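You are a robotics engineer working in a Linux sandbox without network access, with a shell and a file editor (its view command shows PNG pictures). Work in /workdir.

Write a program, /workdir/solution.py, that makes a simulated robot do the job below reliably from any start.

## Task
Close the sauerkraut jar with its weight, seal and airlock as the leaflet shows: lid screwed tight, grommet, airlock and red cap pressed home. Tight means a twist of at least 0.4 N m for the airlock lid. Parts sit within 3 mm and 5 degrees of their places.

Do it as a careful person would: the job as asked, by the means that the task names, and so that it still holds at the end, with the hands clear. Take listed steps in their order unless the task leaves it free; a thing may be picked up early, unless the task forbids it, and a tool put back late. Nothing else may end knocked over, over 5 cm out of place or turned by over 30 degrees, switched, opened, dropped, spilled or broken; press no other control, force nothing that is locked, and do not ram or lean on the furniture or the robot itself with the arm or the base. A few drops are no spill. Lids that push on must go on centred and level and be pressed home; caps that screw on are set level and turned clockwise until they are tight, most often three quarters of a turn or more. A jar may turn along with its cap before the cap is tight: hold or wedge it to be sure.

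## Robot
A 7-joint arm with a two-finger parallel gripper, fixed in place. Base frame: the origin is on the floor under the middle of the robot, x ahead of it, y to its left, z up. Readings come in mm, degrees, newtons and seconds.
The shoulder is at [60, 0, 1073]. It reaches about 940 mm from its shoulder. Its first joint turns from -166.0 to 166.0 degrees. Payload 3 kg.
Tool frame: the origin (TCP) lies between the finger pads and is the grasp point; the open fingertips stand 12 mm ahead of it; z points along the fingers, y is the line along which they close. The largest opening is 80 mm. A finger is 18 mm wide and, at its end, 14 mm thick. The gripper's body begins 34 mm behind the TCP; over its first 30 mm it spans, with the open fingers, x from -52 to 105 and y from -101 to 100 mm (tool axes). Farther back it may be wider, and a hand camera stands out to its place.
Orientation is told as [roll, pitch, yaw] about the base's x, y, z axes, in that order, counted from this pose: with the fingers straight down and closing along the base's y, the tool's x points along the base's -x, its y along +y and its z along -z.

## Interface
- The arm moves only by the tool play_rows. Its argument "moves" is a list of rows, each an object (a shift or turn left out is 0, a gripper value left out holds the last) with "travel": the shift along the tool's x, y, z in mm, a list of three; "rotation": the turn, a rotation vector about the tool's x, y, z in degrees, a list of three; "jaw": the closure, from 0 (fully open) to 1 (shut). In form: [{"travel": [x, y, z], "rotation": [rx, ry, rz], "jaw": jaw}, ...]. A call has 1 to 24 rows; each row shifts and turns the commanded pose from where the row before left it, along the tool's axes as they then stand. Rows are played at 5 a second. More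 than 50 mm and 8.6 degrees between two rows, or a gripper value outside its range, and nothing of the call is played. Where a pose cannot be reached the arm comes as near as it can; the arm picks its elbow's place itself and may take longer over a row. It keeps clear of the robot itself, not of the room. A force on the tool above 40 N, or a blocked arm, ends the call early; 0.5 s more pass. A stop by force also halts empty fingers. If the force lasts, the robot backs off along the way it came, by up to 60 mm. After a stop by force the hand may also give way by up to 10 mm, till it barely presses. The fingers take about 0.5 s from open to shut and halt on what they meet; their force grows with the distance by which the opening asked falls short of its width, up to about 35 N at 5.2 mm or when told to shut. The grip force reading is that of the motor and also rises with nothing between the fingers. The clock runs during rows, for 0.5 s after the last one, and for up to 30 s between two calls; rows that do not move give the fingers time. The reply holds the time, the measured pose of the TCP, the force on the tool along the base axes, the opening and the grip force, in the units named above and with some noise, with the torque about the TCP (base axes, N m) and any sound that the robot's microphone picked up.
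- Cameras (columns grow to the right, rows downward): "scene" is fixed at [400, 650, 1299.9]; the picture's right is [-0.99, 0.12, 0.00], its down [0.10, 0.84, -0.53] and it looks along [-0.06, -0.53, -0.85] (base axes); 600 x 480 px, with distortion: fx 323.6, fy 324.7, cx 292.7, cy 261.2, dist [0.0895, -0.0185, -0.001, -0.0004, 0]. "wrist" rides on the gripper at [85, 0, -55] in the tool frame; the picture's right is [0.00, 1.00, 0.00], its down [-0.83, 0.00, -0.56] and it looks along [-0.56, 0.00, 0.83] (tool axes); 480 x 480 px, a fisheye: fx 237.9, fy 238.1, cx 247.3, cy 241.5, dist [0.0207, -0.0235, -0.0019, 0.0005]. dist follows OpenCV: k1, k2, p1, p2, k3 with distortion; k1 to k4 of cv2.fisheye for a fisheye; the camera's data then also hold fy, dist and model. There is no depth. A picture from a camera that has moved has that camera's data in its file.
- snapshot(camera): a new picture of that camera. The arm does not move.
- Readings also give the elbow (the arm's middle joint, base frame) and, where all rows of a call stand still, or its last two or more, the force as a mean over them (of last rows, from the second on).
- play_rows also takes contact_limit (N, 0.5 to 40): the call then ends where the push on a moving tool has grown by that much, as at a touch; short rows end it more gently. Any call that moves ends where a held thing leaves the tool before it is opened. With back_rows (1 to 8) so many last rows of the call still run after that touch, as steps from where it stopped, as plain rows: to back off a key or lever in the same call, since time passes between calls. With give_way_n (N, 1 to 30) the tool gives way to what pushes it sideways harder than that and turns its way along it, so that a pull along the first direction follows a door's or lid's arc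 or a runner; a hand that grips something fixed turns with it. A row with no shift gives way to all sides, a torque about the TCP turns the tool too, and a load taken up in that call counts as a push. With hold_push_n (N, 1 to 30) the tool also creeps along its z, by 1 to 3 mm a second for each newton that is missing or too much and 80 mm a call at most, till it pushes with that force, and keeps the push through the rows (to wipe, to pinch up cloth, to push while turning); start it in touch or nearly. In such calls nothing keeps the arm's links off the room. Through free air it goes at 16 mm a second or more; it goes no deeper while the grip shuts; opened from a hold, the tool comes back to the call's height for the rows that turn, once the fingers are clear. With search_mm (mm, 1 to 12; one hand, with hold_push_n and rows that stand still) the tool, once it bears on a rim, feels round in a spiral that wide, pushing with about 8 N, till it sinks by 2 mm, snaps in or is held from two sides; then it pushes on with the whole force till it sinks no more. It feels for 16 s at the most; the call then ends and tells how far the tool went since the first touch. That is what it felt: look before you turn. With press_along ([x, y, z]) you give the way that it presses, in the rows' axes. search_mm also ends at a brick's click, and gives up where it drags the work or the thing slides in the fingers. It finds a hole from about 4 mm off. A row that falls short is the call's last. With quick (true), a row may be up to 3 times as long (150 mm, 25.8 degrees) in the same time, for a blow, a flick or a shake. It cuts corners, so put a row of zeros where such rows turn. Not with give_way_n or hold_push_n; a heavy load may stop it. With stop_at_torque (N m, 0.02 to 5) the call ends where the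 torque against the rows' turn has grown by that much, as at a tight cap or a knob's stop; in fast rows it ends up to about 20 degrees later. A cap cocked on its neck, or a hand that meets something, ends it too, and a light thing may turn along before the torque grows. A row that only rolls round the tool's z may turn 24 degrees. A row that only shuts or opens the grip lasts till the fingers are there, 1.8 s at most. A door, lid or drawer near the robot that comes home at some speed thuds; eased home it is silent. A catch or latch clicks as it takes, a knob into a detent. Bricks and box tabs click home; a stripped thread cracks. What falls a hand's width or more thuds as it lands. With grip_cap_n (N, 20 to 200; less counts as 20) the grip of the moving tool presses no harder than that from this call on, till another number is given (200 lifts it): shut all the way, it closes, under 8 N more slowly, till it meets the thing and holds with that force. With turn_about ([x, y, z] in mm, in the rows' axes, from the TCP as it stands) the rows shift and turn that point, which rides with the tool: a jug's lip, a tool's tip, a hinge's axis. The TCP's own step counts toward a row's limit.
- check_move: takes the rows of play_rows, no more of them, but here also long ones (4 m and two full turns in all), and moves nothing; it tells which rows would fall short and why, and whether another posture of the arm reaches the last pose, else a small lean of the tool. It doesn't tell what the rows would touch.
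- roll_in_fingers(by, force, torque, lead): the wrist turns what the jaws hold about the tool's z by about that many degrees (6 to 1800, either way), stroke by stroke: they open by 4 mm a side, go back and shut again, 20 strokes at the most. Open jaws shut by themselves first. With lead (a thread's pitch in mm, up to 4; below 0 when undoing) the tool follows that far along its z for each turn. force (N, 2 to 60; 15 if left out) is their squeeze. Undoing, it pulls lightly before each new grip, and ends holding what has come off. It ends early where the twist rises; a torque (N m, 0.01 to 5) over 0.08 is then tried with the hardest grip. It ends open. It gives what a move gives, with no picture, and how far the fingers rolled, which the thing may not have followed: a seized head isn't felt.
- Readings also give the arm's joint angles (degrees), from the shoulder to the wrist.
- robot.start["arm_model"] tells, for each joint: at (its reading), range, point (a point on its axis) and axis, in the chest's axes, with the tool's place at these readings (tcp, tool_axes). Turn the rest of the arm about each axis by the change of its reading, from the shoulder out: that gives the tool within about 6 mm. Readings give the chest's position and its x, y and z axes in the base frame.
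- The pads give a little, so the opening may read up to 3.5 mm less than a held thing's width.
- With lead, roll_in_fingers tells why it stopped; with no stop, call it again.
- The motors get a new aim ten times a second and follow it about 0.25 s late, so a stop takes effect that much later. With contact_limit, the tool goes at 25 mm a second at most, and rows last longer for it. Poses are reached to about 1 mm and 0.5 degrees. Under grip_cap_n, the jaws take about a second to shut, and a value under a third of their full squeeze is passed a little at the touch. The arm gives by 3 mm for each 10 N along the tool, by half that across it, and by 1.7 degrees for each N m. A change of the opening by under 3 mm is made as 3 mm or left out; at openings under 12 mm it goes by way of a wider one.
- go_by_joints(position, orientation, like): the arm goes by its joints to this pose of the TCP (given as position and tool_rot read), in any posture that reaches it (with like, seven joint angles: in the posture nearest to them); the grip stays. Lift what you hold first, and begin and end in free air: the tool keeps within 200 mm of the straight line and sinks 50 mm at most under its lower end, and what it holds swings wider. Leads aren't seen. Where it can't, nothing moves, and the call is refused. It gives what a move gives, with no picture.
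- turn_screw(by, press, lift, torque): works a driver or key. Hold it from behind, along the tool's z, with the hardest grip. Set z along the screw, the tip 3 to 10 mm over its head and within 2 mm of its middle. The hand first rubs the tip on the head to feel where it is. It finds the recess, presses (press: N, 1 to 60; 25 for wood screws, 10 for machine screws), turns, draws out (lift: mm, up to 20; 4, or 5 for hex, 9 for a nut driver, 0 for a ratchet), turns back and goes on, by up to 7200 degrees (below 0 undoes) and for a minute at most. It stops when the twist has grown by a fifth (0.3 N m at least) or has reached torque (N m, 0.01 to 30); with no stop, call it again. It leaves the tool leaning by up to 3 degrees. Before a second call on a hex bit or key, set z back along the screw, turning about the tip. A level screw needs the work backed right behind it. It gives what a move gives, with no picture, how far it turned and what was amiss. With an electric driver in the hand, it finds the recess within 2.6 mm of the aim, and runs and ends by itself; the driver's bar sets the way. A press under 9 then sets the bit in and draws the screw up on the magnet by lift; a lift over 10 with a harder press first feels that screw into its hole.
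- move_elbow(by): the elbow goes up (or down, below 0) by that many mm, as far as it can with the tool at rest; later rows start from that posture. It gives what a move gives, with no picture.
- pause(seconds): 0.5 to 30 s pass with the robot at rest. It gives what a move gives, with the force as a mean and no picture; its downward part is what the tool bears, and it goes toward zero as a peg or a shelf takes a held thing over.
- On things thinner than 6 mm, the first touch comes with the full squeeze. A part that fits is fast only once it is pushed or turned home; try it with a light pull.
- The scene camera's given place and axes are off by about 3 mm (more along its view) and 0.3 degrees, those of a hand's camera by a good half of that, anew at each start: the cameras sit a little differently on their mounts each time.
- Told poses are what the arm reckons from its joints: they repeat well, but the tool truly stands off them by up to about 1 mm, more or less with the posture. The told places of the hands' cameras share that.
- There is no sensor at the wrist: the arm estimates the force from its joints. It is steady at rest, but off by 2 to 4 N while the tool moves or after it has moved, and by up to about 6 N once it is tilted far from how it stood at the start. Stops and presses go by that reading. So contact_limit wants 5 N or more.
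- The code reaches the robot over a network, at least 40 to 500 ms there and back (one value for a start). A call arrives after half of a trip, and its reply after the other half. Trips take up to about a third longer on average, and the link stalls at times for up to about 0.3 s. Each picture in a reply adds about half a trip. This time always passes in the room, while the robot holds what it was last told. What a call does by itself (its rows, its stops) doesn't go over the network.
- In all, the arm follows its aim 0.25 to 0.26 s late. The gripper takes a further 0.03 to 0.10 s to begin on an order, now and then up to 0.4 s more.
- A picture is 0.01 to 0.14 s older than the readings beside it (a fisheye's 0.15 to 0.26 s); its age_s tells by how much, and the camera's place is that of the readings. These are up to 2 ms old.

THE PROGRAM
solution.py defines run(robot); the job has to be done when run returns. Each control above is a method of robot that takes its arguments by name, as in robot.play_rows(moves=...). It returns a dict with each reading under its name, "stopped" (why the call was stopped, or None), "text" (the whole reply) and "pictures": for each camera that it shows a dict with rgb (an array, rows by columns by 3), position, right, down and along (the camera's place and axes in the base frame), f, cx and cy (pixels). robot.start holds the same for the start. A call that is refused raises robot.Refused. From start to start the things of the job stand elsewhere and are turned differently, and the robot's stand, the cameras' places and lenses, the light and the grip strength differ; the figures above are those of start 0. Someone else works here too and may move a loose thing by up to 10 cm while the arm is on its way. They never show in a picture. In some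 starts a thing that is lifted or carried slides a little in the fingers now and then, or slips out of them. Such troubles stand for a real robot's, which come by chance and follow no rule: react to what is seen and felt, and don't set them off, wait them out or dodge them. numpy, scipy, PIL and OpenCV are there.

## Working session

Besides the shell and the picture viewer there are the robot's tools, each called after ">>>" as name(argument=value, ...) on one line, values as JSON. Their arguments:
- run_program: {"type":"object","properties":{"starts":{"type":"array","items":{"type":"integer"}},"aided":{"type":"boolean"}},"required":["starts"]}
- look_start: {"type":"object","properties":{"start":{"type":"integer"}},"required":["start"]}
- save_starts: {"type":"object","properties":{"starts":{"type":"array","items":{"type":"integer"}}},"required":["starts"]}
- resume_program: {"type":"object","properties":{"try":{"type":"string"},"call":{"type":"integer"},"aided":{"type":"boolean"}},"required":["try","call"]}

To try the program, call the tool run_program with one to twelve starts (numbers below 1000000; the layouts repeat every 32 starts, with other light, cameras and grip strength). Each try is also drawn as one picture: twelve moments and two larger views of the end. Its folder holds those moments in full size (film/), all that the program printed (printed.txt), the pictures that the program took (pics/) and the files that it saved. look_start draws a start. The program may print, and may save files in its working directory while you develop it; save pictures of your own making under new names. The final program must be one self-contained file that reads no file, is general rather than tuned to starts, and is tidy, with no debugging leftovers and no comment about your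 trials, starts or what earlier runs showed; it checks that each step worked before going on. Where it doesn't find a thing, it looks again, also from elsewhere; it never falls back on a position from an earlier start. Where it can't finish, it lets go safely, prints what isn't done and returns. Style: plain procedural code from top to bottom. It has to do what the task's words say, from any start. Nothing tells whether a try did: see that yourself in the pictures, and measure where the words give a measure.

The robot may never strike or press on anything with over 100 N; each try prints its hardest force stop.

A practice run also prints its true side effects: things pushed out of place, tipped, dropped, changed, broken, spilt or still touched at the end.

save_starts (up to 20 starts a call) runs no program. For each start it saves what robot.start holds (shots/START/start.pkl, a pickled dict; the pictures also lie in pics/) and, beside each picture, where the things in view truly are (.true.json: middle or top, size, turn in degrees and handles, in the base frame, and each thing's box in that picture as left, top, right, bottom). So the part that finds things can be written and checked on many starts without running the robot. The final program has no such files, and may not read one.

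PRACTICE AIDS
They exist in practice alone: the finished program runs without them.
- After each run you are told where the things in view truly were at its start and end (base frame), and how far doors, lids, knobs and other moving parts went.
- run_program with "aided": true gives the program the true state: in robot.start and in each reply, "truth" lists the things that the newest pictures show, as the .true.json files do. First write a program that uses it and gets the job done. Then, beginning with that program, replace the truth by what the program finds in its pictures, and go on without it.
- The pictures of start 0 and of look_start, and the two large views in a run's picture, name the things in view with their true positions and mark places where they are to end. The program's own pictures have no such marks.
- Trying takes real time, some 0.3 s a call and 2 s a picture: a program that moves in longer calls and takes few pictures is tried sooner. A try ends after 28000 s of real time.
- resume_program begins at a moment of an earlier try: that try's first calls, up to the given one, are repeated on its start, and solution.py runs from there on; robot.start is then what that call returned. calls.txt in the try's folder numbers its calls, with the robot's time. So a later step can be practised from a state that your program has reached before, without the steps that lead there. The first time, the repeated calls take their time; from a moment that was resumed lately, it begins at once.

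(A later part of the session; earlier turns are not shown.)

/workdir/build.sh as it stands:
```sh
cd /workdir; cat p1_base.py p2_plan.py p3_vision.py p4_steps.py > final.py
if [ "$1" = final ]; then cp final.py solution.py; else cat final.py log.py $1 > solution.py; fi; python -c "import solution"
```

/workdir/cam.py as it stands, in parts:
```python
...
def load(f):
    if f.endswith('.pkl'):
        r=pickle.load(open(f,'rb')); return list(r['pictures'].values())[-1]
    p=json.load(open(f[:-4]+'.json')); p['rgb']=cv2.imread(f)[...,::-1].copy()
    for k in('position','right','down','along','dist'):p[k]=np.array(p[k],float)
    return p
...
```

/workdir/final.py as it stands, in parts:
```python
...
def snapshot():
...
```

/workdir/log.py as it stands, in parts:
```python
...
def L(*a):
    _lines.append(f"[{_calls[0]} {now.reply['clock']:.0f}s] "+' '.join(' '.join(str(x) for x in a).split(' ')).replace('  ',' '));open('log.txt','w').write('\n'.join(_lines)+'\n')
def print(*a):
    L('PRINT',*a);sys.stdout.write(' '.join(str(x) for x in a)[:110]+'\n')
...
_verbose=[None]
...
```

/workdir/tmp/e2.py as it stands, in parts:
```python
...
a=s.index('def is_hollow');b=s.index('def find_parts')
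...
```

>>> run_program(starts=[20000,21026,22019,23016,24009,25034,26027,27020,28013,29038,30031,31024], aided=false)

```text
start 20000: the program ran to its end; ended at 1025 s after 508 calls; force stops 0; side effects: none; picture: runs/059_start20000/film.png
truly, at the start (base frame, mm): glass pickling weight middle [829.0, 188.0, 758.0], turned -85.0 degrees; jar seal middle [760.0, 427.0, 746.0], turned -129.0 degrees; airlock float middle [666.0, 476.0, 765.0], turned 8.0 degrees; airlock lid middle [648.0, -45.0, 758.0], turned -5.0 degrees; rubber grommet middle [722.0, 192.0, 749.0], turned -58.0 degrees; airlock body middle [736.0, 291.0, 760.0], turned 50.0 degrees; airlock cap middle [408.0, 347.0, 746.0], turned -100.0 degrees; sauerkraut jar middle [645.0, 200.0, 832.0], turned -90.0 degrees
truly, at the end (base frame, mm): glass pickling weight middle [645.0, 199.0, 884.0], turned -89.0 degrees; airlock lid middle [645.0, 200.0, 921.0], turned -167.0 degrees; rubber grommet middle [645.0, 200.0, 941.0], turned -59.0 degrees; airlock body middle [645.0, 200.0, 974.0], turned -104.0 degrees; airlock cap middle [645.0, 200.0, 1013.0], turned -115.0 degrees; sauerkraut jar middle [645.0, 200.0, 832.0], turned -95.0 degrees
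weight: seen 1.8 mm from its place
seal: seen 0.3 mm from its place
lid: tight at 0.87 N m
lid: seen 0.9 mm from its place
grommet: seen 0.3 mm from its place
body: seen 0.5 mm from its place
float: seen 1.0 mm from its place
cap: seen 0.5 mm from its place
The jar is closed

start 21026: the program ran to its end; ended at 1057 s after 545 calls; force stops 0; side effects: none; picture: runs/059_start21026/film.png
truly, at the start (base frame, mm): glass pickling weight middle [234.0, 489.0, 758.0], turned -85.0 degrees; jar seal middle [651.0, 554.0, 746.0], turned -59.0 degrees; airlock float middle [391.0, 312.0, 765.0], turned 95.0 degrees; airlock lid middle [868.0, 325.0, 758.0], turned -138.0 degrees; rubber grommet middle [601.0, 581.0, 750.0], turned -46.0 degrees; airlock body middle [653.0, 304.0, 757.0], turned 114.0 degrees; airlock cap middle [291.0, 630.0, 746.0], turned 75.0 degrees; sauerkraut jar middle [491.0, 421.0, 832.0], turned -45.0 degrees
truly, at the end (base frame, mm): glass pickling weight middle [492.0, 421.0, 884.0], turned -104.0 degrees; airlock lid middle [491.0, 421.0, 921.0], turned -56.0 degrees; airlock body middle [491.0, 421.0, 974.0], turned -100.0 degrees; airlock cap middle [491.0, 421.0, 1013.0], turned 60.0 degrees; sauerkraut jar middle [491.0, 421.0, 832.0], turned -50.0 degrees
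weight: seen 0.8 mm from its place
seal: seen 0.1 mm from its place
lid: tight at 0.90 N m
lid: seen 0.5 mm from its place
grommet: seen 0.3 mm from its place
body: seen 1.0 mm from its place
float: seen 0.6 mm from its place
Trouble with the cap: the cap has moved
cap: seen 0.9 mm from its place
The jar is closed

start 22019: the program ran to its end; ended at 858 s after 494 calls; force stops 0; side effects: none; picture: runs/059_start22019/film.png
truly, at the start (base frame, mm): glass pickling weight middle [711.0, 412.0, 758.0], turned -155.0 degrees; jar seal middle [479.0, 425.0, 746.0], turned -128.0 degrees; airlock float middle [826.0, 107.0, 765.0], turned -133.0 degrees; airlock lid middle [644.0, -5.0, 758.0], turned -128.0 degrees; rubber grommet middle [813.0, -104.0, 749.0], turned -8.0 degrees; airlock body middle [801.0, 21.0, 757.0], turned 55.0 degrees; airlock cap middle [491.0, 277.0, 746.0], turned -122.0 degrees; sauerkraut jar middle [695.0, 150.0, 832.0], turned -90.0 degrees
truly, at the end (base frame, mm): glass pickling weight middle [696.0, 150.0, 884.0], turned -174.0 degrees; airlock lid middle [695.0, 150.0, 921.0], turned 57.0 degrees; airlock body middle [695.0, 150.0, 974.0], turned -154.0 degrees; airlock cap middle [695.0, 150.0, 1013.0], turned -137.0 degrees; sauerkraut jar middle [695.0, 150.0, 832.0], turned -95.0 degrees
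weight: seen 1.3 mm from its place
seal: seen 0.2 mm from its place
lid: tight at 0.91 N m
lid: seen 0.3 mm from its place
grommet: seen 0.4 mm from its place
body: seen 0.9 mm from its place
float: seen 1.0 mm from its place
cap: seen 0.3 mm from its place
The jar is closed

start 23016: the program ran to its end; ended at 835 s after 451 calls; force stops 0; side effects: none; picture: runs/059_start23016/film.png
truly, at the start (base frame, mm): glass pickling weight middle [486.0, 68.0, 758.0], turned -17.0 degrees; jar seal middle [708.0, 213.0, 746.0], turned 110.0 degrees; airlock float middle [586.0, 205.0, 765.0], turned 25.0 degrees; airlock lid middle [599.0, -197.0, 758.0], turned 94.0 degrees; rubber grommet middle [861.0, -145.0, 749.0], turned 27.0 degrees; airlock body middle [814.0, 63.0, 757.0], turned 119.0 degrees; airlock cap middle [374.0, 155.0, 746.0], turned -128.0 degrees; sauerkraut jar middle [595.0, 0.0, 832.0], turned -90.0 degrees
truly, at the end (base frame, mm): glass pickling weight middle [595.0, 0.0, 884.0], turned 57.0 degrees; airlock lid middle [595.0, -1.0, 921.0], turned -78.0 degrees; rubber grommet middle [595.0, -1.0, 941.0], turned -26.0 degrees; airlock body middle [595.0, -1.0, 974.0], turned 91.0 degrees; airlock cap middle [595.0, -1.0, 1013.0], turned -143.0 degrees; sauerkraut jar middle [595.0, -1.0, 832.0], turned -91.0 degrees
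weight: seen 0.6 mm from its place
seal: seen 0.1 mm from its place
lid: tight at 0.85 N m
lid: seen 1.1 mm from its place
grommet: seen 0.3 mm from its place
body: seen 0.5 mm from its place
float: seen 1.1 mm from its place
cap: seen 1.6 mm from its place
The jar is closed

start 24009: the program ran to its end; ended at 1076 s after 642 calls; force stops 0; side effects: none; picture: runs/059_start24009/film.png
truly, at the start (base frame, mm): glass pickling weight middle [637.0, 148.0, 758.0], turned 85.0 degrees; jar seal middle [749.0, 251.0, 746.0], turned -46.0 degrees; airlock float middle [759.0, 42.0, 765.0], turned 7.0 degrees; airlock lid middle [596.0, -163.0, 758.0], turned -128.0 degrees; rubber grommet middle [780.0, -129.0, 749.0], turned -19.0 degrees; airlock body middle [723.0, -235.0, 757.0], turned 34.0 degrees; airlock cap middle [448.0, 323.0, 746.0], turned 40.0 degrees
truly, at the end (base frame, mm): glass pickling weight middle [645.0, 1.0, 884.0], turned 66.0 degrees; airlock lid middle [645.0, 0.0, 921.0], turned 54.0 degrees; airlock body middle [645.0, 0.0, 974.0], turned -4.0 degrees; airlock cap middle [645.0, 0.0, 1013.0], turned 10.0 degrees; sauerkraut jar middle [645.0, 0.0, 832.0], turned -95.0 degrees
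weight: seen 1.0 mm from its place
Trouble with the seal: the seal has moved
seal: seen 0.0 mm from its place
lid: tight at 0.81 N m
lid: seen 0.4 mm from its place
grommet: seen 0.9 mm from its place
Trouble with the body: stopped in row 5: the held thing left the tool; the commanded pose is now the measured one
body: seen 0.7 mm from its place
float: seen 0.6 mm from its place
cap: seen 0.4 mm from its place
The jar is closed

start 25034: the program ran to its end; ended at 796 s after 483 calls; force stops 0; side effects: none; picture: runs/059_start25034/film.png
truly, at the start (base frame, mm): glass pickling weight middle [178.0, 749.0, 758.0], turned 0.0 degrees; jar seal middle [369.0, 685.0, 746.0], turned -50.0 degrees; airlock float middle [301.0, 581.0, 765.0], turned 37.0 degrees; airlock lid middle [580.0, 246.0, 758.0], turned -65.0 degrees; rubber grommet middle [638.0, 597.0, 749.0], turned 37.0 degrees; airlock body middle [738.0, 359.0, 757.0], turned 43.0 degrees; airlock cap middle [246.0, 429.0, 746.0], turned -92.0 degrees
truly, at the end (base frame, mm): airlock lid middle [421.0, 491.0, 921.0], turned 135.0 degrees; airlock body middle [421.0, 491.0, 974.0], turned -31.0 degrees; airlock cap middle [421.0, 491.0, 1013.0], turned -93.0 degrees; sauerkraut jar middle [421.0, 491.0, 832.0], turned -49.0 degrees
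weight: seen 1.4 mm from its place
seal: seen 0.2 mm from its place
lid: tight at 0.82 N m
lid: seen 0.5 mm from its place
grommet: seen 1.0 mm from its place
body: seen 0.5 mm from its place
float: seen 1.1 mm from its place
cap: seen 0.3 mm from its place
The jar is closed

start 26027: the program ran to its end; ended at 980 s after 506 calls; force stops 0; side effects: none; picture: runs/059_start26027/film.png
truly, at the start (base frame, mm): glass pickling weight middle [471.0, 451.0, 758.0], turned 31.0 degrees; jar seal middle [737.0, 443.0, 746.0], turned 40.0 degrees; airlock float middle [631.0, 510.0, 765.0], turned -11.0 degrees; airlock lid middle [632.0, 36.0, 758.0], turned 179.0 degrees; rubber grommet middle [819.0, 49.0, 749.0], turned 68.0 degrees; airlock body middle [654.0, 157.0, 757.0], turned 41.0 degrees; airlock cap middle [564.0, 448.0, 746.0], turned -150.0 degrees; sauerkraut jar middle [595.0, 300.0, 832.0], turned -90.0 degrees
truly, at the end (base frame, mm): glass pickling weight middle [595.0, 301.0, 884.0], turned 12.0 degrees; airlock lid middle [595.0, 300.0, 921.0], turned 18.0 degrees; rubber grommet middle [595.0, 300.0, 940.0], turned 99.0 degrees; airlock body middle [595.0, 300.0, 974.0], turned 161.0 degrees; airlock cap middle [595.0, 300.0, 1013.0], turned -134.0 degrees; sauerkraut jar middle [595.0, 300.0, 832.0], turned -95.0 degrees
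weight: seen 1.5 mm from its place
Trouble with the seal: the seal has moved
seal: seen 0.5 mm from its place
lid: tight at 0.92 N m
lid: seen 0.6 mm from its place
grommet: seen 0.9 mm from its place
body: seen 0.5 mm from its place
float: seen 1.1 mm from its place
cap: seen 0.4 mm from its place
The jar is closed

start 27020: the program ran to its end; ended at 731 s after 452 calls; force stops 0; side effects: none; picture: runs/059_start27020/film.png
truly, at the start (base frame, mm): glass pickling weight middle [596.0, 369.0, 758.0], turned -170.0 degrees; jar seal middle [791.0, 367.0, 746.0], turned -167.0 degrees; airlock float middle [716.0, 108.0, 765.0], turned 86.0 degrees; airlock lid middle [651.0, -135.0, 758.0], turned 143.0 degrees; rubber grommet middle [810.0, 195.0, 749.0], turned -167.0 degrees; airlock body middle [672.0, 249.0, 757.0], turned 153.0 degrees; airlock cap middle [782.0, 86.0, 746.0], turned 80.0 degrees; sauerkraut jar middle [595.0, 50.0, 832.0], turned -90.0 degrees
truly, at the end (base frame, mm): glass pickling weight middle [594.0, 52.0, 884.0], turned 156.0 degrees; airlock lid middle [595.0, 50.0, 921.0], turned -34.0 degrees; rubber grommet middle [595.0, 50.0, 941.0], turned -180.0 degrees; airlock body middle [595.0, 50.0, 974.0], turned -59.0 degrees; airlock cap middle [595.0, 50.0, 1013.0], turned 80.0 degrees; sauerkraut jar middle [595.0, 50.0, 832.0], turned -94.0 degrees
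weight: seen 1.6 mm from its place
seal: seen 0.0 mm from its place
lid: tight at 0.85 N m
lid: seen 0.8 mm from its place
grommet: seen 0.3 mm from its place
body: seen 0.5 mm from its place
float: seen 0.4 mm from its place
cap: seen 0.3 mm from its place
The jar is closed

start 28013: the program ran to its end; ended at 928 s after 546 calls; force stops 0; side effects: none; picture: runs/059_start28013/film.png
truly, at the start (base frame, mm): glass pickling weight middle [592.0, 241.0, 758.0], turned 88.0 degrees; jar seal middle [768.0, 60.0, 746.0], turned 131.0 degrees; airlock float middle [390.0, 134.0, 765.0], turned 67.0 degrees; airlock lid middle [665.0, -94.0, 758.0], turned 83.0 degrees; rubber grommet middle [768.0, 191.0, 749.0], turned -164.0 degrees; airlock body middle [698.0, -221.0, 757.0], turned -26.0 degrees; airlock cap middle [684.0, 283.0, 746.0], turned -114.0 degrees; sauerkraut jar middle [595.0, 50.0, 832.0], turned -90.0 degrees
truly, at the end (base frame, mm): glass pickling weight middle [595.0, 50.0, 884.0], turned 68.0 degrees; airlock lid middle [595.0, 50.0, 921.0], turned -93.0 degrees; rubber grommet middle [595.0, 50.0, 941.0], turned -29.0 degrees; airlock body middle [595.0, 50.0, 974.0], turned -85.0 degrees; airlock cap middle [595.0, 50.0, 1013.0], turned -129.0 degrees; sauerkraut jar middle [595.0, 50.0, 832.0], turned -94.0 degrees
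weight: seen 1.1 mm from its place
seal: seen 0.4 mm from its place
lid: tight at 0.88 N m
lid: seen 0.8 mm from its place
Trouble with the grommet: the grommet has moved
Trouble with the grommet: the grommet did not go in
grommet: seen 0.4 mm from its place
body: seen 1.1 mm from its place
float: seen 0.7 mm from its place
cap: seen 0.5 mm from its place
The jar is closed

start 29038: the program ran to its end; ended at 992 s after 546 calls; force stops 1, the hardest at 40 N; side effects: none; picture: runs/059_start29038/film.png
truly, at the start (base frame, mm): glass pickling weight middle [8.0, 681.0, 758.0], turned -169.0 degrees; jar seal middle [143.0, 551.0, 746.0], turned -59.0 degrees; airlock float middle [243.0, 770.0, 765.0], turned -74.0 degrees; airlock lid middle [362.0, 796.0, 758.0], turned 176.0 degrees; rubber grommet middle [237.0, 631.0, 749.0], turned -41.0 degrees; airlock body middle [500.0, 652.0, 757.0], turned -166.0 degrees; airlock cap middle [171.0, 797.0, 746.0], turned -91.0 degrees
truly, at the end (base frame, mm): airlock lid middle [350.0, 645.0, 921.0], turned -26.0 degrees; airlock body middle [350.0, 645.0, 974.0], turned 147.0 degrees; airlock cap middle [350.0, 645.0, 1013.0], turned -105.0 degrees; sauerkraut jar middle [350.0, 645.0, 832.0], turned -2.0 degrees
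weight: seen 0.9 mm from its place
seal: seen 0.5 mm from its place
Trouble with the lid: stopped in row 2: the force on the tool passed its limit at 40 N (the readings are from after the stop); the commanded pose is now the measured one
lid: tight at 0.86 N m
lid: seen 0.3 mm from its place
grommet: seen 0.2 mm from its place
body: seen 0.9 mm from its place
float: seen 1.1 mm from its place
cap: seen 0.9 mm from its place
The jar is closed

start 30031: the program ran to its end; ended at 807 s after 454 calls; force stops 0; side effects: none; picture: runs/059_start30031/film.png
truly, at the start (base frame, mm): glass pickling weight middle [700.0, 337.0, 758.0], turned 92.0 degrees; jar seal middle [402.0, 236.0, 746.0], turned 73.0 degrees; airlock float middle [421.0, 466.0, 765.0], turned 166.0 degrees; airlock lid middle [527.0, -13.0, 758.0], turned 98.0 degrees; rubber grommet middle [633.0, 242.0, 749.0], turned 113.0 degrees; airlock body middle [725.0, 176.0, 757.0], turned -77.0 degrees; airlock cap middle [619.0, 354.0, 746.0], turned 4.0 degrees; sauerkraut jar middle [595.0, 150.0, 832.0], turned -90.0 degrees
truly, at the end (base frame, mm): glass pickling weight middle [596.0, 150.0, 884.0], turned 73.0 degrees; airlock lid middle [595.0, 150.0, 921.0], turned 41.0 degrees; rubber grommet middle [595.0, 150.0, 940.0], turned 35.0 degrees; airlock body middle [595.0, 150.0, 974.0], turned 11.0 degrees; airlock cap middle [595.0, 150.0, 1013.0], turned -11.0 degrees; sauerkraut jar middle [595.0, 150.0, 832.0], turned -95.0 degrees
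weight: seen 0.6 mm from its place
seal: seen 0.2 mm from its place
lid: tight at 1.27 N m
lid: seen 0.6 mm from its place
grommet: seen 0.7 mm from its place
body: seen 0.8 mm from its place
float: seen 0.6 mm from its place
cap: seen 0.1 mm from its place
The jar is closed

start 31024: the program ran to its end; ended at 1014 s after 510 calls; force stops 0; side effects: none; picture: runs/059_start31024/film.png
truly, at the start (base frame, mm): glass pickling weight middle [746.0, 169.0, 758.0], turned -142.0 degrees; jar seal middle [732.0, 295.0, 746.0], turned 164.0 degrees; airlock float middle [829.0, 308.0, 765.0], turned 165.0 degrees; airlock lid middle [591.0, -74.0, 758.0], turned -105.0 degrees; rubber grommet middle [864.0, -23.0, 749.0], turned 175.0 degrees; airlock body middle [790.0, 56.0, 757.0], turned -152.0 degrees; airlock cap middle [587.0, 346.0, 746.0], turned -95.0 degrees; sauerkraut jar middle [595.0, 100.0, 832.0], turned -90.0 degrees
truly, at the end (base frame, mm): glass pickling weight middle [596.0, 100.0, 884.0], turned -143.0 degrees; airlock lid middle [595.0, 100.0, 921.0], turned 81.0 degrees; rubber grommet middle [595.0, 100.0, 940.0], turned 137.0 degrees; airlock body middle [595.0, 100.0, 974.0], turned -61.0 degrees; airlock cap middle [595.0, 100.0, 1013.0], turned -124.0 degrees; sauerkraut jar middle [595.0, 100.0, 832.0], turned -93.0 degrees
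Trouble with the weight: the weight has moved
weight: seen 1.3 mm from its place
seal: seen 0.6 mm from its place
lid: tight at 0.84 N m
lid: seen 0.3 mm from its place
grommet: seen 0.7 mm from its place
body: seen 1.0 mm from its place
float: seen 0.8 mm from its place
cap: seen 0.4 mm from its place
The jar is closed
```

```bash
cd /workdir && ls runs/059_start29038/film; ls runs/059_start29038/pics | grep png | tr '\n' ' '; echo; sed -n 165,300p runs/059_start29038/calls.txt | awk '{printf "%s | ", $0} END {print ""}'
```

```text
00_0s.png
01_35s.png
02_61s.png
03_115s.png
04_165s.png
05_235s.png
06_310s.png
07_430s.png
08_594s.png
09_782s.png
10_867s.png
11_992s.png
000_scene.png 000_wrist.png 006_wrist.png 011_wrist.png 016_wrist.png 021_wrist.png 029_wrist.png 033_wrist.png 036_wrist.png 040_wrist.png 046_wrist.png 051_wrist.png 056_wrist.png 063_wrist.png 070_wrist.png 079_wrist.png 084_wrist.png 092_wrist.png 109_wrist.png 115_wrist.png 122_wrist.png 129_wrist.png 137_wrist.png 147_wrist.png 161_wrist.png 166_wrist.png 173_wrist.png 180_wrist.png 199_wrist.png 206_wrist.png 214_wrist.png 218_wrist.png 225_wrist.png 238_wrist.png 244_wrist.png 306_wrist.png 312_wrist.png 318_wrist.png 324_wrist.png 332_wrist.png 336_wrist.png 344_wrist.png 357_wrist.png 362_wrist.png 369_wrist.png 375_wrist.png 383_wrist.png 405_wrist.png 410_wrist.png 429_wrist.png 434_wrist.png 440_wrist.png 447_wrist.png 454_wrist.png 458_wrist.png 465_wrist.png 479_wrist.png 484_wrist.png 501_wrist.png 506_wrist.png 523_wrist.png 528_wrist.png 534_wrist.png 540_wrist.png 547_wrist.png 552_wrist.png 559_wrist.png 572_wrist.png 576_wrist.png 595_wrist.png 599_wrist.png 
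165 335.3 s pause | 166 335.5 s snapshot | 167 337.0 s play_rows | 168 338.7 s play_rows | 169 345.4 s go_by_joints | 170 347.3 s play_rows | 171 348.5 s pause | 172 348.7 s snapshot | 173 353.7 s play_rows | 174 355.2 s play_rows | 175 358.9 s go_by_joints | 176 364.4 s play_rows | 177 365.6 s play_rows | 178 366.8 s pause | 179 367.0 s snapshot | 180 369.7 s play_rows | 181 370.8 s play_rows | 182 372.0 s pause | 183 372.2 s snapshot | 184 374.3 s play_rows | 185 375.6 s play_rows | 186 377.9 s play_rows | 187 379.9 s play_rows | 188 381.2 s play_rows | 189 382.4 s pause | 190 382.7 s snapshot | 191 383.9 s play_rows | 192 384.8 s play_rows | 193 386.1 s pause | 194 389.2 s play_rows | 195 390.4 s play_rows | 196 391.7 s play_rows | 197 393.2 s play_rows | 198 394.4 s play_rows | 199 397.1 s play_rows | 200 398.3 s play_rows | 201 399.5 s pause | 202 399.7 s snapshot | 203 401.0 s play_rows | 204 407.6 s go_by_joints | 205 408.8 s play_rows | 206 410.0 s pause | 207 410.2 s snapshot | 208 411.6 s play_rows | 209 417.6 s go_by_joints | 210 419.1 s play_rows | 211 420.2 s play_rows | 212 422.2 s play_rows | 213 423.9 s play_rows | 214 425.8 s play_rows | 215 426.8 s play_rows | 216 427.8 s play_rows | 217 428.7 s play_rows | 218 429.6 s play_rows | 219 430.6 s play_rows | 220 431.5 s play_rows | 221 432.4 s play_rows | 222 433.4 s play_rows | 223 434.3 s play_rows | 224 435.2 s play_rows | 225 436.2 s play_rows | 226 437.2 s play_rows | 227 438.1 s play_rows | 228 439.0 s play_rows | 229 439.9 s play_rows | 230 440.9 s play_rows | 231 441.8 s play_rows | 232 443.1 s play_rows | 233 444.5 s play_rows | 234 446.4 s play_rows | 235 448.1 s play_rows | 236 454.1 s play_rows | 237 455.2 s play_rows | 238 456.5 s play_rows | 239 459.6 s play_rows | 240 461.3 s play_rows | 241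 463.0 s play_rows | 242 470.1 s play_rows | 243 471.4 s play_rows | 244 472.8 s play_rows | 245 475.9 s play_rows | 246 477.6 s play_rows | 247 479.3 s play_rows | 248 480.5 s play_rows | 249 481.6 s play_rows | 250 482.5 s play_rows | 251 483.6 s play_rows | 252 484.6 s play_rows | 253 485.5 s play_rows | 254 486.4 s play_rows | 255 487.4 s play_rows | 256 488.3 s play_rows | 257 489.2 s play_rows | 258 490.4 s play_rows | 259 491.5 s play_rows | 260 492.9 s play_rows | 261 494.5 s play_rows | 262 495.7 s play_rows | 263 498.6 s play_rows | 264 499.7 s play_rows | 265 500.9 s pause | 266 501.2 s snapshot | 267 502.4 s play_rows | 268 508.5 s play_rows | 269 509.6 s play_rows | 270 510.9 s pause | 271 511.1 s snapshot | 272 512.4 s play_rows | 273 513.4 s play_rows | 274 516.5 s play_rows | 275 518.6 s play_rows | 276 519.8 s pause | 277 520.0 s snapshot | 278 521.6 s play_rows | 279 523.6 s play_rows | 280 528.7 s play_rows | 281 530.5 s play_rows | 282 531.7 s pause | 283 531.9 s snapshot | 284 535.5 s play_rows | 285 537.1 s play_rows | 286 542.4 s play_rows | 287 544.8 s play_rows | 288 545.9 s play_rows | 289 547.1 s pause | 290 547.3 s snapshot | 291 550.2 s play_rows | 292 551.4 s play_rows | 293 552.6 s pause | 294 552.9 s snapshot | 295 555.0 s play_rows | 296 556.3 s play_rows | 297 558.5 s play_rows | 298 561.0 s play_rows | 299 563.1 s play_rows | 300 564.4 s pause | 
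```

View /workdir/runs/059_start29038/film.png

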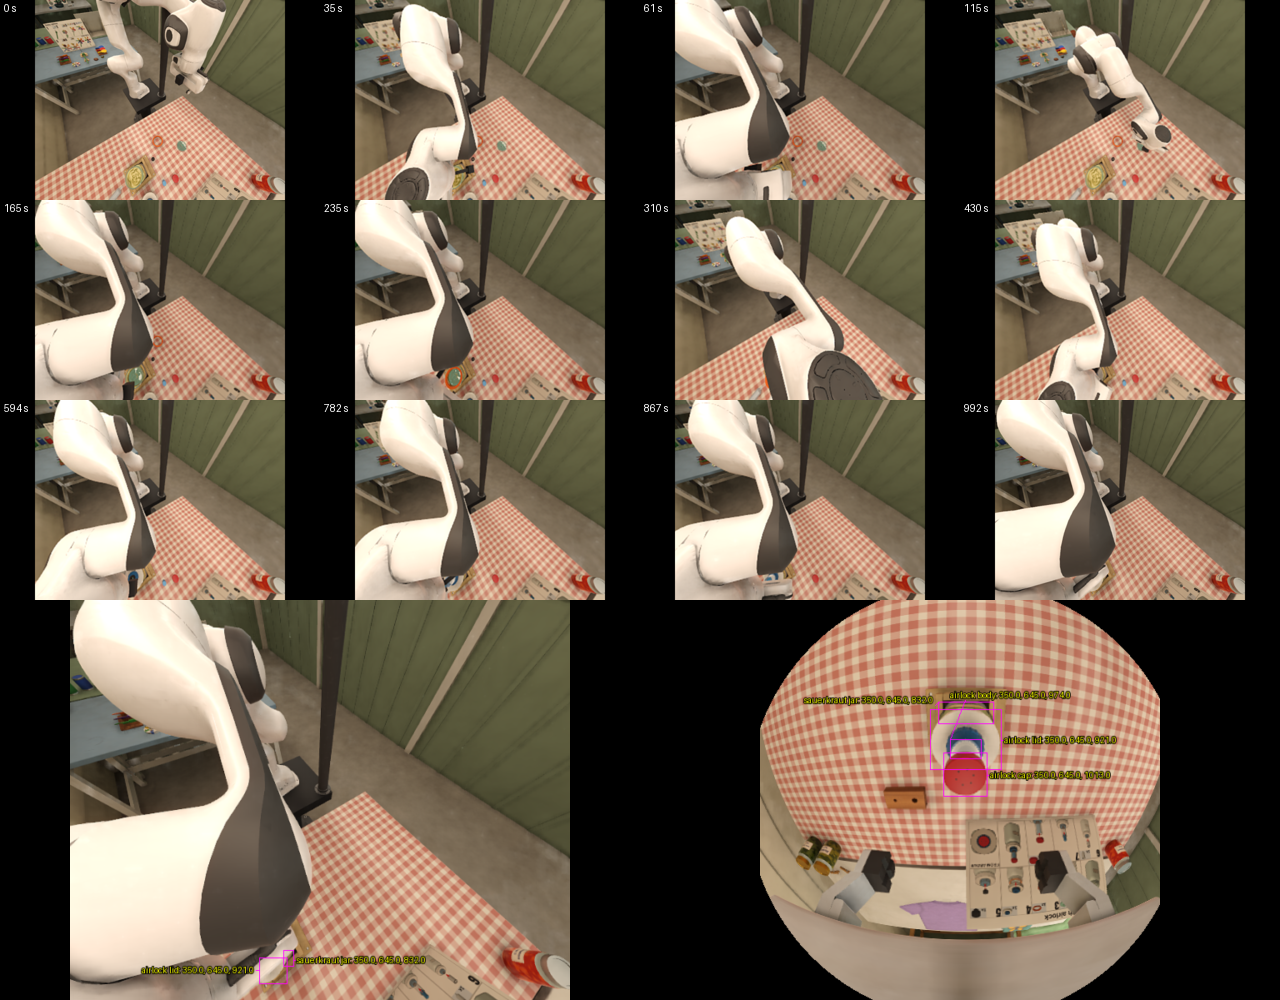

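```bash
cd /workdir && python - <<'E'
import glob,json
run='runs/059_start29038'
calls=[l.split() for l in open(run+'/calls.txt')]
snaps=[c for c in calls if c[3]=='snapshot']
pics=sorted(glob.glob(run+'/pics/*_wrist.json'))[1:]
print(len(snaps),len(pics))
for c,p in list(zip(snaps,pics))[22:37]:
    d=json.load(open(p)); print(c,p[-14:],d['position'],d['along'])
print(' | '.join(' '.join(c) for c in calls[140:185]))
from PIL import Image
W=Image.new('RGB',(480*4,480*2))
for k,n in enumerate([166,173,180,199,206,214,218,225]):
    W.paste(Image.open(f'{run}/pics/{n:03d}_wrist.png').convert('RGB'),(480*(k%4),480*(k//4)))
W.save('tmp/m.png')
E
```

```text
69 69
['133', '237.5', 's', 'snapshot'] 161_wrist.json [276.5, 602.0, 1079.7] [0.4873, 0.2773, -0.8281]
['138', '247.3', 's', 'snapshot'] 166_wrist.json [434.2, 643.7, 1079.6] [-0.5634, 0.0023, -0.8262]
['144', '259.2', 's', 'snapshot'] 173_wrist.json [243.0, 726.0, 945.1] [0.6557, 0.3791, -0.653]
['150', '270.4', 's', 'snapshot'] 180_wrist.json [430.8, 675.9, 944.9] [-0.3798, 0.6547, -0.6535]
['166', '335.5', 's', 'snapshot'] 199_wrist.json [192.7, 727.5, 945.3] [0.6556, 0.3782, -0.6536]
['172', '348.7', 's', 'snapshot'] 206_wrist.json [336.1, 808.1, 990.6] [-0.2868, -0.1624, -0.9441]
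['179', '367.0', 's', 'snapshot'] 214_wrist.json [348.8, 852.8, 896.4] [-0.1685, -0.2843, -0.9438]
['183', '372.2', 's', 'snapshot'] 218_wrist.json [348.0, 853.0, 851.1] [-0.1651, -0.2857, -0.944]
['190', '382.7', 's', 'snapshot'] 225_wrist.json [398.9, 692.4, 1060.2] [-0.2296, -0.2337, -0.9448]
['202', '399.7', 's', 'snapshot'] 238_wrist.json [423.2, 686.6, 1088.6] [-0.4853, -0.2859, -0.8263]
['207', '410.2', 's', 'snapshot'] 244_wrist.json [276.3, 600.5, 1087.9] [0.4869, 0.2815, -0.8269]
['266', '501.2', 's', 'snapshot'] 306_wrist.json [423.0, 686.4, 1087.4] [-0.488, -0.2845, -0.8252]
['271', '511.1', 's', 'snapshot'] 312_wrist.json [307.1, 570.0, 1087.7] [0.2831, 0.4849, -0.8275]
['277', '520.0', 's', 'snapshot'] 318_wrist.json [129.1, 566.0, 888.3] [0.6535, 0.3773, -0.6562]
['283', '531.9', 's', 'snapshot'] 324_wrist.json [310.5, 586.9, 965.2] [-0.4839, 0.2894, -0.8259]
141 255.8 s play_rows | 142 257.7 s play_rows | 143 258.9 s pause | 144 259.2 s snapshot | 145 260.6 s play_rows | 146 262.2 s play_rows | 147 267.0 s play_rows | 148 268.9 s play_rows | 149 270.1 s pause | 150 270.4 s snapshot | 151 277.4 s play_rows | 152 279.3 s play_rows | 153 310.2 s play_rows | 154 315.7 s play_rows | 155 316.7 s play_rows | 156 319.2 s play_rows | 157 321.0 s play_rows | 158 323.7 s play_rows | 159 324.7 s play_rows | 160 326.0 s play_rows | 161 328.4 s play_rows | 162 329.3 s play_rows | 163 332.2 s play_rows | 164 334.0 s play_rows | 165 335.3 s pause | 166 335.5 s snapshot | 167 337.0 s play_rows | 168 338.7 s play_rows | 169 345.4 s go_by_joints | 170 347.3 s play_rows | 171 348.5 s pause | 172 348.7 s snapshot | 173 353.7 s play_rows | 174 355.2 s play_rows | 175 358.9 s go_by_joints | 176 364.4 s play_rows | 177 365.6 s play_rows | 178 366.8 s pause | 179 367.0 s snapshot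 | 180 369.7 s play_rows | 181 370.8 s play_rows | 182 372.0 s pause | 183 372.2 s snapshot | 184 374.3 s play_rows | 185 375.6 s play_rows
```

View /workdir/tmp/m.png

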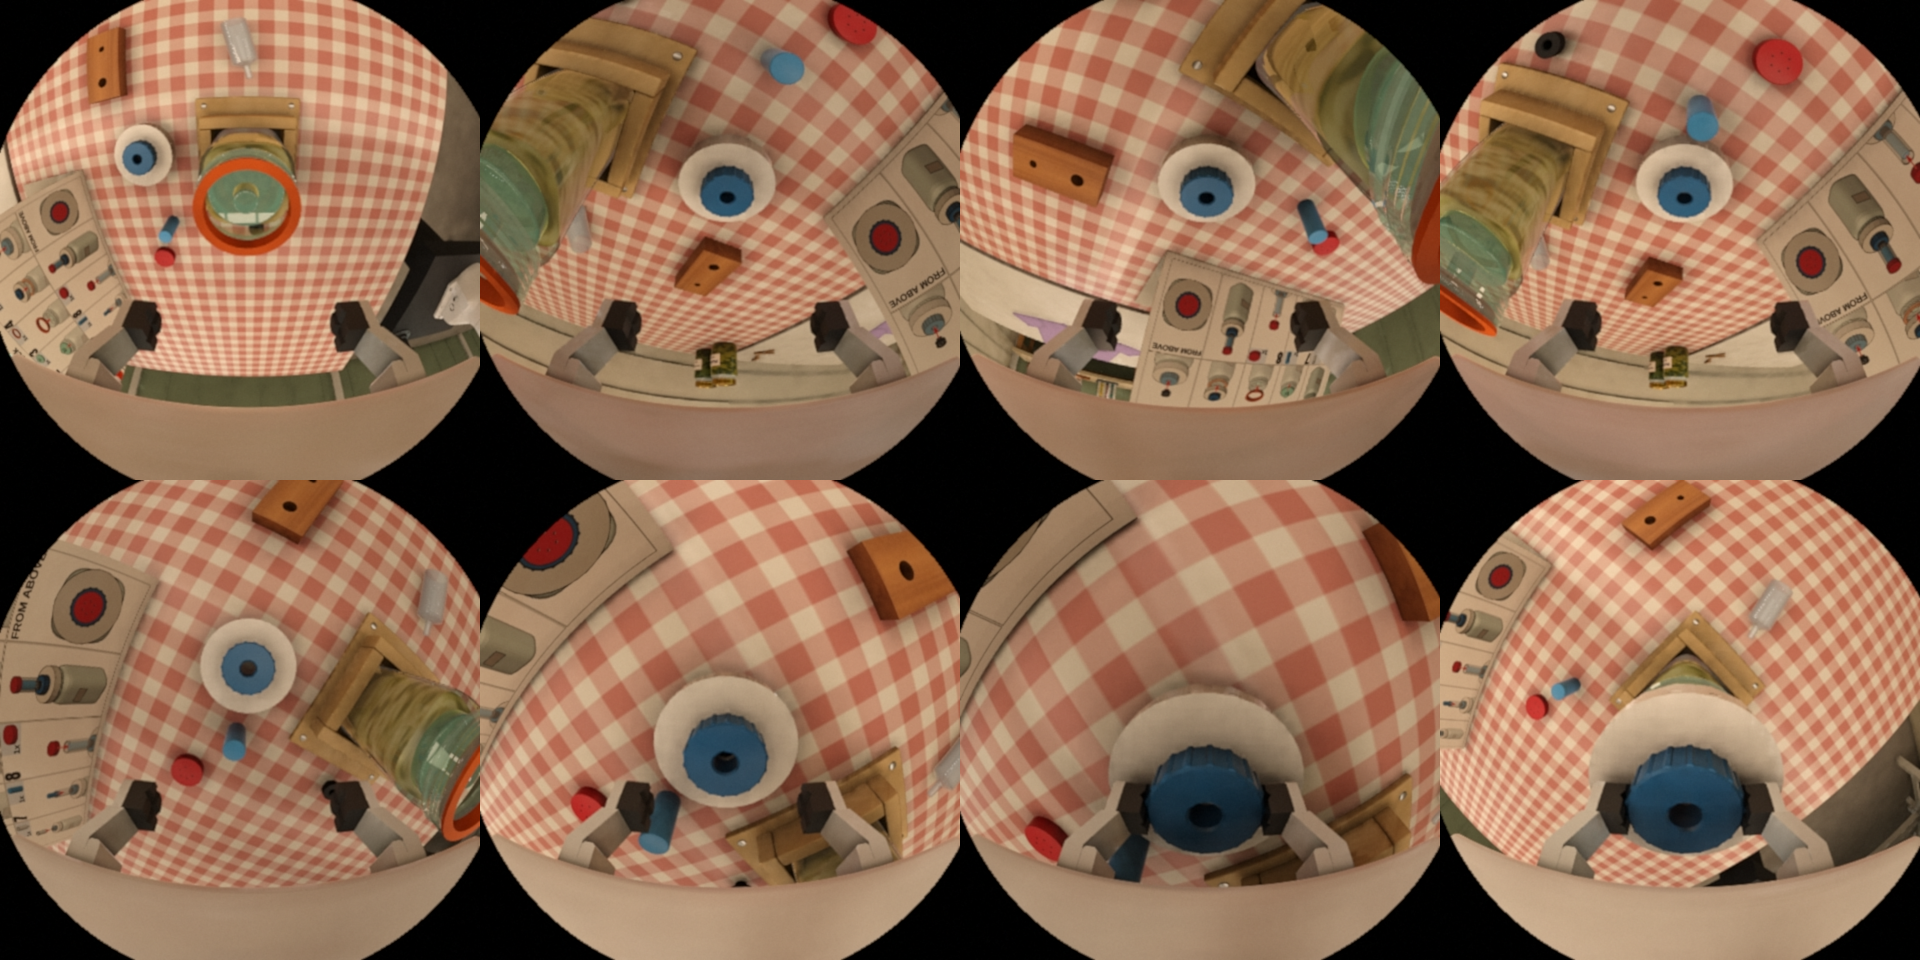

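```bash
cd /workdir && cp solution.py tmp/final_059.py && cat log.py && cat mkres.py res.sh rl.sh lg.sh
```

```text
# ======== development logging
import pickle,time,functools,sys
np.set_printoptions(precision=1,suppress=True,linewidth=220)
_T={};_n=[0];_calls=[0];_lines=[];_events=[]
def L(*a):
    _lines.append(f"[{_calls[0]} {now.reply['clock']:.0f}s] "+' '.join(' '.join(str(x) for x in a).split(' ')).replace('  ',' '));open('log.txt','w').write('\n'.join(_lines)+'\n')
def print(*a):
    L('PRINT',*a);sys.stdout.write(' '.join(str(x) for x in a)[:110]+'\n')
def _tr(r):
    for t in r.get('truth',[]):
        if t['name'].split()[-1]!='jar' or 'kraut' in t['name']:_T[t['name'].split()[-1]]=t
def _err(n,part):
    if n not in _T or part is None:return ''
    t=_T[n];c=middle(n,part) if n!='jar' else part.foot+92*UP
    return f"err {c-t['centre']} tilt {angle_between(part.axis,UP):.1f}/{t['tilt']}"
def _cur():return (loose_parts()+['cap'])[0]
def _rel(n):return (np.array(_T[n]['centre'])-[*_T.get('jar',_T[n])['centre'][:2],0]).astype(int) if n in _T else ''
_act=act
def act(call,**a):
    _calls[0]+=1
    try:r=_act(call,**a)
    except now.robot.Refused as e:L('REFUSED',call,str(e)[:200]);raise
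    _tr(r);n=_cur()
    if r['stopped'] or r.get('heard') or _verbose[0] or 'hold_push_n' in a:
        L(' .',np.array(r['position']),'F',np.array(r['ft_force']),'Tz',r['torque'][2],r['opening'],_rel(n),_T.get(n,{}).get('tilt'),
          {k:v for k,v in a.items() if k in('hold_push_n','search_mm')} or '',('HEARD '+r['heard']) if r.get('heard') else '',('STOP '+r['stopped'][11:70]) if r['stopped'] else '')
    return r
_verbose=[None]
class _R:
    def __init__(s,r):s.r=r
    def __getattr__(s,k):return getattr(s.r,k)
    def snapshot(s,camera):
        r=s.r.snapshot(camera=camera);_calls[0]+=1;_tr(r);_n[0]+=1
        r['reply']={k:v for k,v in now.reply.items() if k!='pictures'};r['T']=dict(_T);r['state']=_state()
        pickle.dump(r,open(f'v{_n[0]:03}.pkl','wb'));return r
def _state():
    return dict(camera=dict(vars(camera)),room={k:(v.copy() if hasattr(v,'copy') else v) for k,v in vars(room).items() if k not in('maps','cloth')},held=now.held,now={k:v for k,v in vars(now).items() if k not in('robot','reply')})
def _wrap(name,after):
    f=globals()[name]
    def g(*a,**k):
        t=time.process_time();r=f(*a,**k);after(r,a,time.process_time()-t);return r
    globals()[name]=g
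def _mark(name):
    f=globals()[name]
    def g(*a,**k):
        L('>>',name,*[x for x in a if isinstance(x,str)]);pickle.dump((_state(),room.maps,room.cloth,_T,vars(arm),now.reply['joint angles']),open(f's{_calls[0]:03}.pkl','wb'))
        if name in('turn_lid',):_verbose[0]=1
        try:return f(*a,**k)
        finally:_verbose[0]=None
    globals()[name]=g
_fit=fit
def fit(name,guess,views,*a,**k):
    r=_fit(name,guess,views,*a,**k);who=sys._getframe(1).f_code.co_name
    if who!='identify':L(' fit',who,name,f'v{_n[0]} score {r.score:.2f} moved',r.foot-guess.foot,f'{angle_between(r.axis,guess.axis):.1f}deg',_err(name,r))
    return r
_wrap('find_parts',lambda r,a,t:L(f' found v{_n[0]}',*[f"{chr(10)+' '*16 if len(a[1])>4 else ''}{n} {p.score:.2f} {middle(n,p).round()} {_err(n,p)}" for n,p in r.items() if n==a[0][0] or len(a[1])>4]))
_wrap('plan',lambda r,a,t:L(f' plan {t:.1f}s n={len(r)}',*([f'cost {r[0].cost:.0f} gap {r[0].gap:.0f} slant {angle_between(r[0].axes[:,2],-UP):.0f} joints {r[0].posture is not None}',r[0].joints.round()] if r else [])))
_wrap('circle_jar',lambda r,a,t:L(' cal',np.round(camera.error*10),camera.mount))
_wrap('watch_for_slide',lambda r,a,t:L(' held',a[0],'slide',middle(a[0],now.held)-middle(a[0],now.gripped[0]),f'{angle_between(now.held.axis,now.gripped[0].axis):.1f}deg',now.reply['opening'],_err(a[0],in_room(now.held))))
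_wrap('set_jaws',lambda r,a,t:a[0]==0 and L(' shut',r,now.reply['finger_force']))
_wrap('travel',lambda r,a,t:r or L(' SHORT',a[0],now.reply['position'],now.reply['joint angles']))
_wrap('turn_lid',lambda r,a,t:L(f' twist {r:.2f}'))
_let=let_go
def let_go(n,*w):
    L('>> let_go',n,f'foot {in_room(now.held).foot-room.jar}',_err(n,in_room(now.held)),'true',_rel(n));_let(n,*w)
_wrap('open_end_as_foot',lambda r,a,t:L(' ends',a[0],'flipped' if r is not a[1] else 'kept',_err(a[0],r)))
for _f in('assemble','pick','shove','put_on','press_home','screw_lid','put_down','turn_lid','back_off'):_mark(_f)
_run=run
def run(robot):
    _tr(robot.start);now.reply=robot.start;t=time.time()
    try:_run(_R(robot))
    finally:
        L('END real',round(time.time()-t),'cpu',round(time.process_time()),'snaps',now.snaps,*[f"{n}{_rel(n)}{t['tilt']}" for n,t in _T.items() if n in SHAPES])
# usage: run:resume_call:name[:full]
import pickle,zlib,base64,sys,glob,re
items=[]
for a in sys.argv[1:]:
    run,c,name,*full=a.split(':');off=int(c.split('+')[0]) if '+' in c else 0;c=eval(c)
    s=max(k for k in (int(f[-7:-4]) for f in glob.glob(f'runs/{run}/s[0-9][0-9][0-9].pkl')) if k<=c-off)
    line=[l for l in open(f'runs/{run}/calls.txt') if re.match(rf'\s*{c}\D',l)][0]
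    print(a,s,line.strip()[:100])
    t=float(re.search(r'([\d.]+) ?s\b',line).group(1))
    items.append((t,name,bool(full),pickle.load(open(f'runs/{run}/s{s:03}.pkl','rb'))))
blob=base64.b85encode(zlib.compress(pickle.dumps(items),9)).decode()
open('ex6.py','w').write(f'''
import zlib,base64
_items=pickle.loads(zlib.decompress(base64.b85decode({blob!r})))
class _Done(Exception):pass
def flips(name):
    global wrong_tilt
    globals()['_cur']=lambda:name
    f=let_go
    def lg(*a):
        _verbose[0]=1;f(*a);_verbose[0]=None
    globals().update(let_go=lg)
    sign=-1
    for k in range(8):
        try:
            part=locate(name);go_overhead();sign=-1 if part.axis[2]>0.7 else 1 if part.axis[2]<-0.7 else sign
            wrong_tilt=lambda n,u:np.degrees(np.arccos(np.clip(sign*u,-1,1)))
            r=ways_to_grip(name,part,rough_grips)
            if not r:shove(name,part);continue
            pick(name,part,r);put_down(name)
        except Trouble as e:
            print(e);back_off(name)
            if 'nowhere' in str(e):return
def _verb():
    f=let_go;g=locate;n=[0]
    def lg(*a):
        _verbose[0]=1;f(*a);_verbose[0]=None
    def lc(name):
        n[0]+=1
        if n[0]>5:raise _Done
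        return g(name)
    globals().update(let_go=lg,locate=lc)
def _resumed(robot):
    global put_on
    t,name,full,(st,maps,cloth,T,armv,j)=min(_items,key=lambda it:abs(it[0]-robot.start['clock']))
    vars(camera).update(st['camera']);vars(room).update(st['room']);vars(now).update(st['now']);vars(arm).update(armv)
    room.maps,room.cloth=maps,cloth;_T.update(T);now.robot,now.reply=robot,robot.start
    L('RESUMED',name,t,robot.start['clock'])
    if name.startswith('flip'):pass
    elif not full:
        now.held=None;globals()['_cur']=lambda:name
        def put_on(n):
            h=in_room(now.held);look=snapshot();print('GOT',n,_err(n,h),now.held.axis);raise _Done
        set_jaws(80);go_overhead();snapshot()
        for n,tt in _T.items():
            if n in SHAPES:room.parts[n]=pose([*tt['centre'][:2],TABLE])
    else:back_off(name)
    if name.startswith('flip'):return flips(name[4:])
    _verb()
    try:print(name,assemble(name))
    except _Done:pass
_run=_resumed
''')
print(len(blob))
python mkres.py 047_start171:93+140:flipseal 039_start180:356:grommet:full 039_start173:303:grommet:full 037_start161:135:cap 037_start172:309:cap 037_start180:344:cap 037_start183:341:cap 051_start169:343+37:weight 037_start183:490:weight 037_start180:251:grommet 037_start161:225:lid 037_start172:355:lid 037_start169:207:lid >/dev/null && sh build.sh ex6.py
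for r in $(ls -d runs/* | tail -$1); do echo $r; grep -vE " fit |found" $r/log.txt | grep -E -A2 ">> put_down|>> let_go|PRINT|>> shove" | grep -vE "^--|back_off|put_down|END|slant (0|15|30) "| cut -c1-140 | head -${2:-24}; done
# lg.sh dir pattern [lines]
awk -v p="$2" 'f||$0~p{f=1;print}' runs/$1/log.txt | cut -c1-170 | head -${3:-50}
```

```bash
cd /workdir && cat > ex7.py <<'E'

class _Done(Exception):pass
_shove2=shove
_take=take_route
def take_route(routes):
    r=_take(routes)
    if hasattr(r,'shift'):
        L(' ROUTE',r.place,r.hover,r.axes.round(2).tolist(),'shift',r.shift,'drags',r.drags,'opening',r.opening,'gap',r.gap)
        pickle.dump(r,open('route.pkl','wb'))
    return r
_act3=act
def act(call,**a):
    r=_act3(call,**a)
    if _verbose[0]:
        L('    call',call,len(a.get('moves',[])),{k:v for k,v in a.items() if k!='moves'},r['text'][:420].replace('\n',' '))
    return r
def shove(name,part):
    _verbose[0]=1
    try:_shove2(name,part)
    except Trouble as e:L('TROUBLE',e)
    snapshot()
    raise _Done
_run3=run
def run(robot):
    try:_run3(robot)
    except _Done:pass
E
sh build.sh ex7.py
```

```text
(no output)
```

>>> run_program(starts=[29038], aided=true)

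```text
start 29038: the program ran to its end; ended at 385 s after 193 calls; force stops 0; side effects: none; picture: runs/060_start29038/film.png
truly, at the start (base frame, mm): glass pickling weight middle [8.0, 681.0, 758.0], turned -169.0 degrees; jar seal middle [143.0, 551.0, 746.0], turned -59.0 degrees; airlock float middle [243.0, 770.0, 765.0], turned -74.0 degrees; airlock lid middle [362.0, 796.0, 758.0], turned 176.0 degrees; rubber grommet middle [237.0, 631.0, 749.0], turned -41.0 degrees; airlock body middle [500.0, 652.0, 757.0], turned -166.0 degrees; airlock cap middle [171.0, 797.0, 746.0], turned -91.0 degrees
truly, at the end (base frame, mm): glass pickling weight middle [350.0, 646.0, 884.0], turned 161.0 degrees; jar seal middle [350.0, 644.0, 912.0], turned -75.0 degrees; airlock float middle [243.0, 770.0, 765.0], turned -74.0 degrees; airlock lid middle [338.0, 796.0, 758.0], turned 176.0 degrees; rubber grommet middle [237.0, 631.0, 749.0], turned -41.0 degrees; airlock body middle [500.0, 652.0, 757.0], turned -166.0 degrees; airlock cap middle [171.0, 797.0, 746.0], turned -91.0 degrees; sauerkraut jar middle [350.0, 645.0, 832.0], turned 0.0 degrees; airlock leaflet middle [138.0, 1014.0, 873.0], turned 2.0 degrees; drying block middle [510.0, 845.0, 752.0], turned 0.0 degrees
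weight: seen 0.5 mm from its place
Trouble with the seal: the seal has moved
seal: seen 0.5 mm from its place
```

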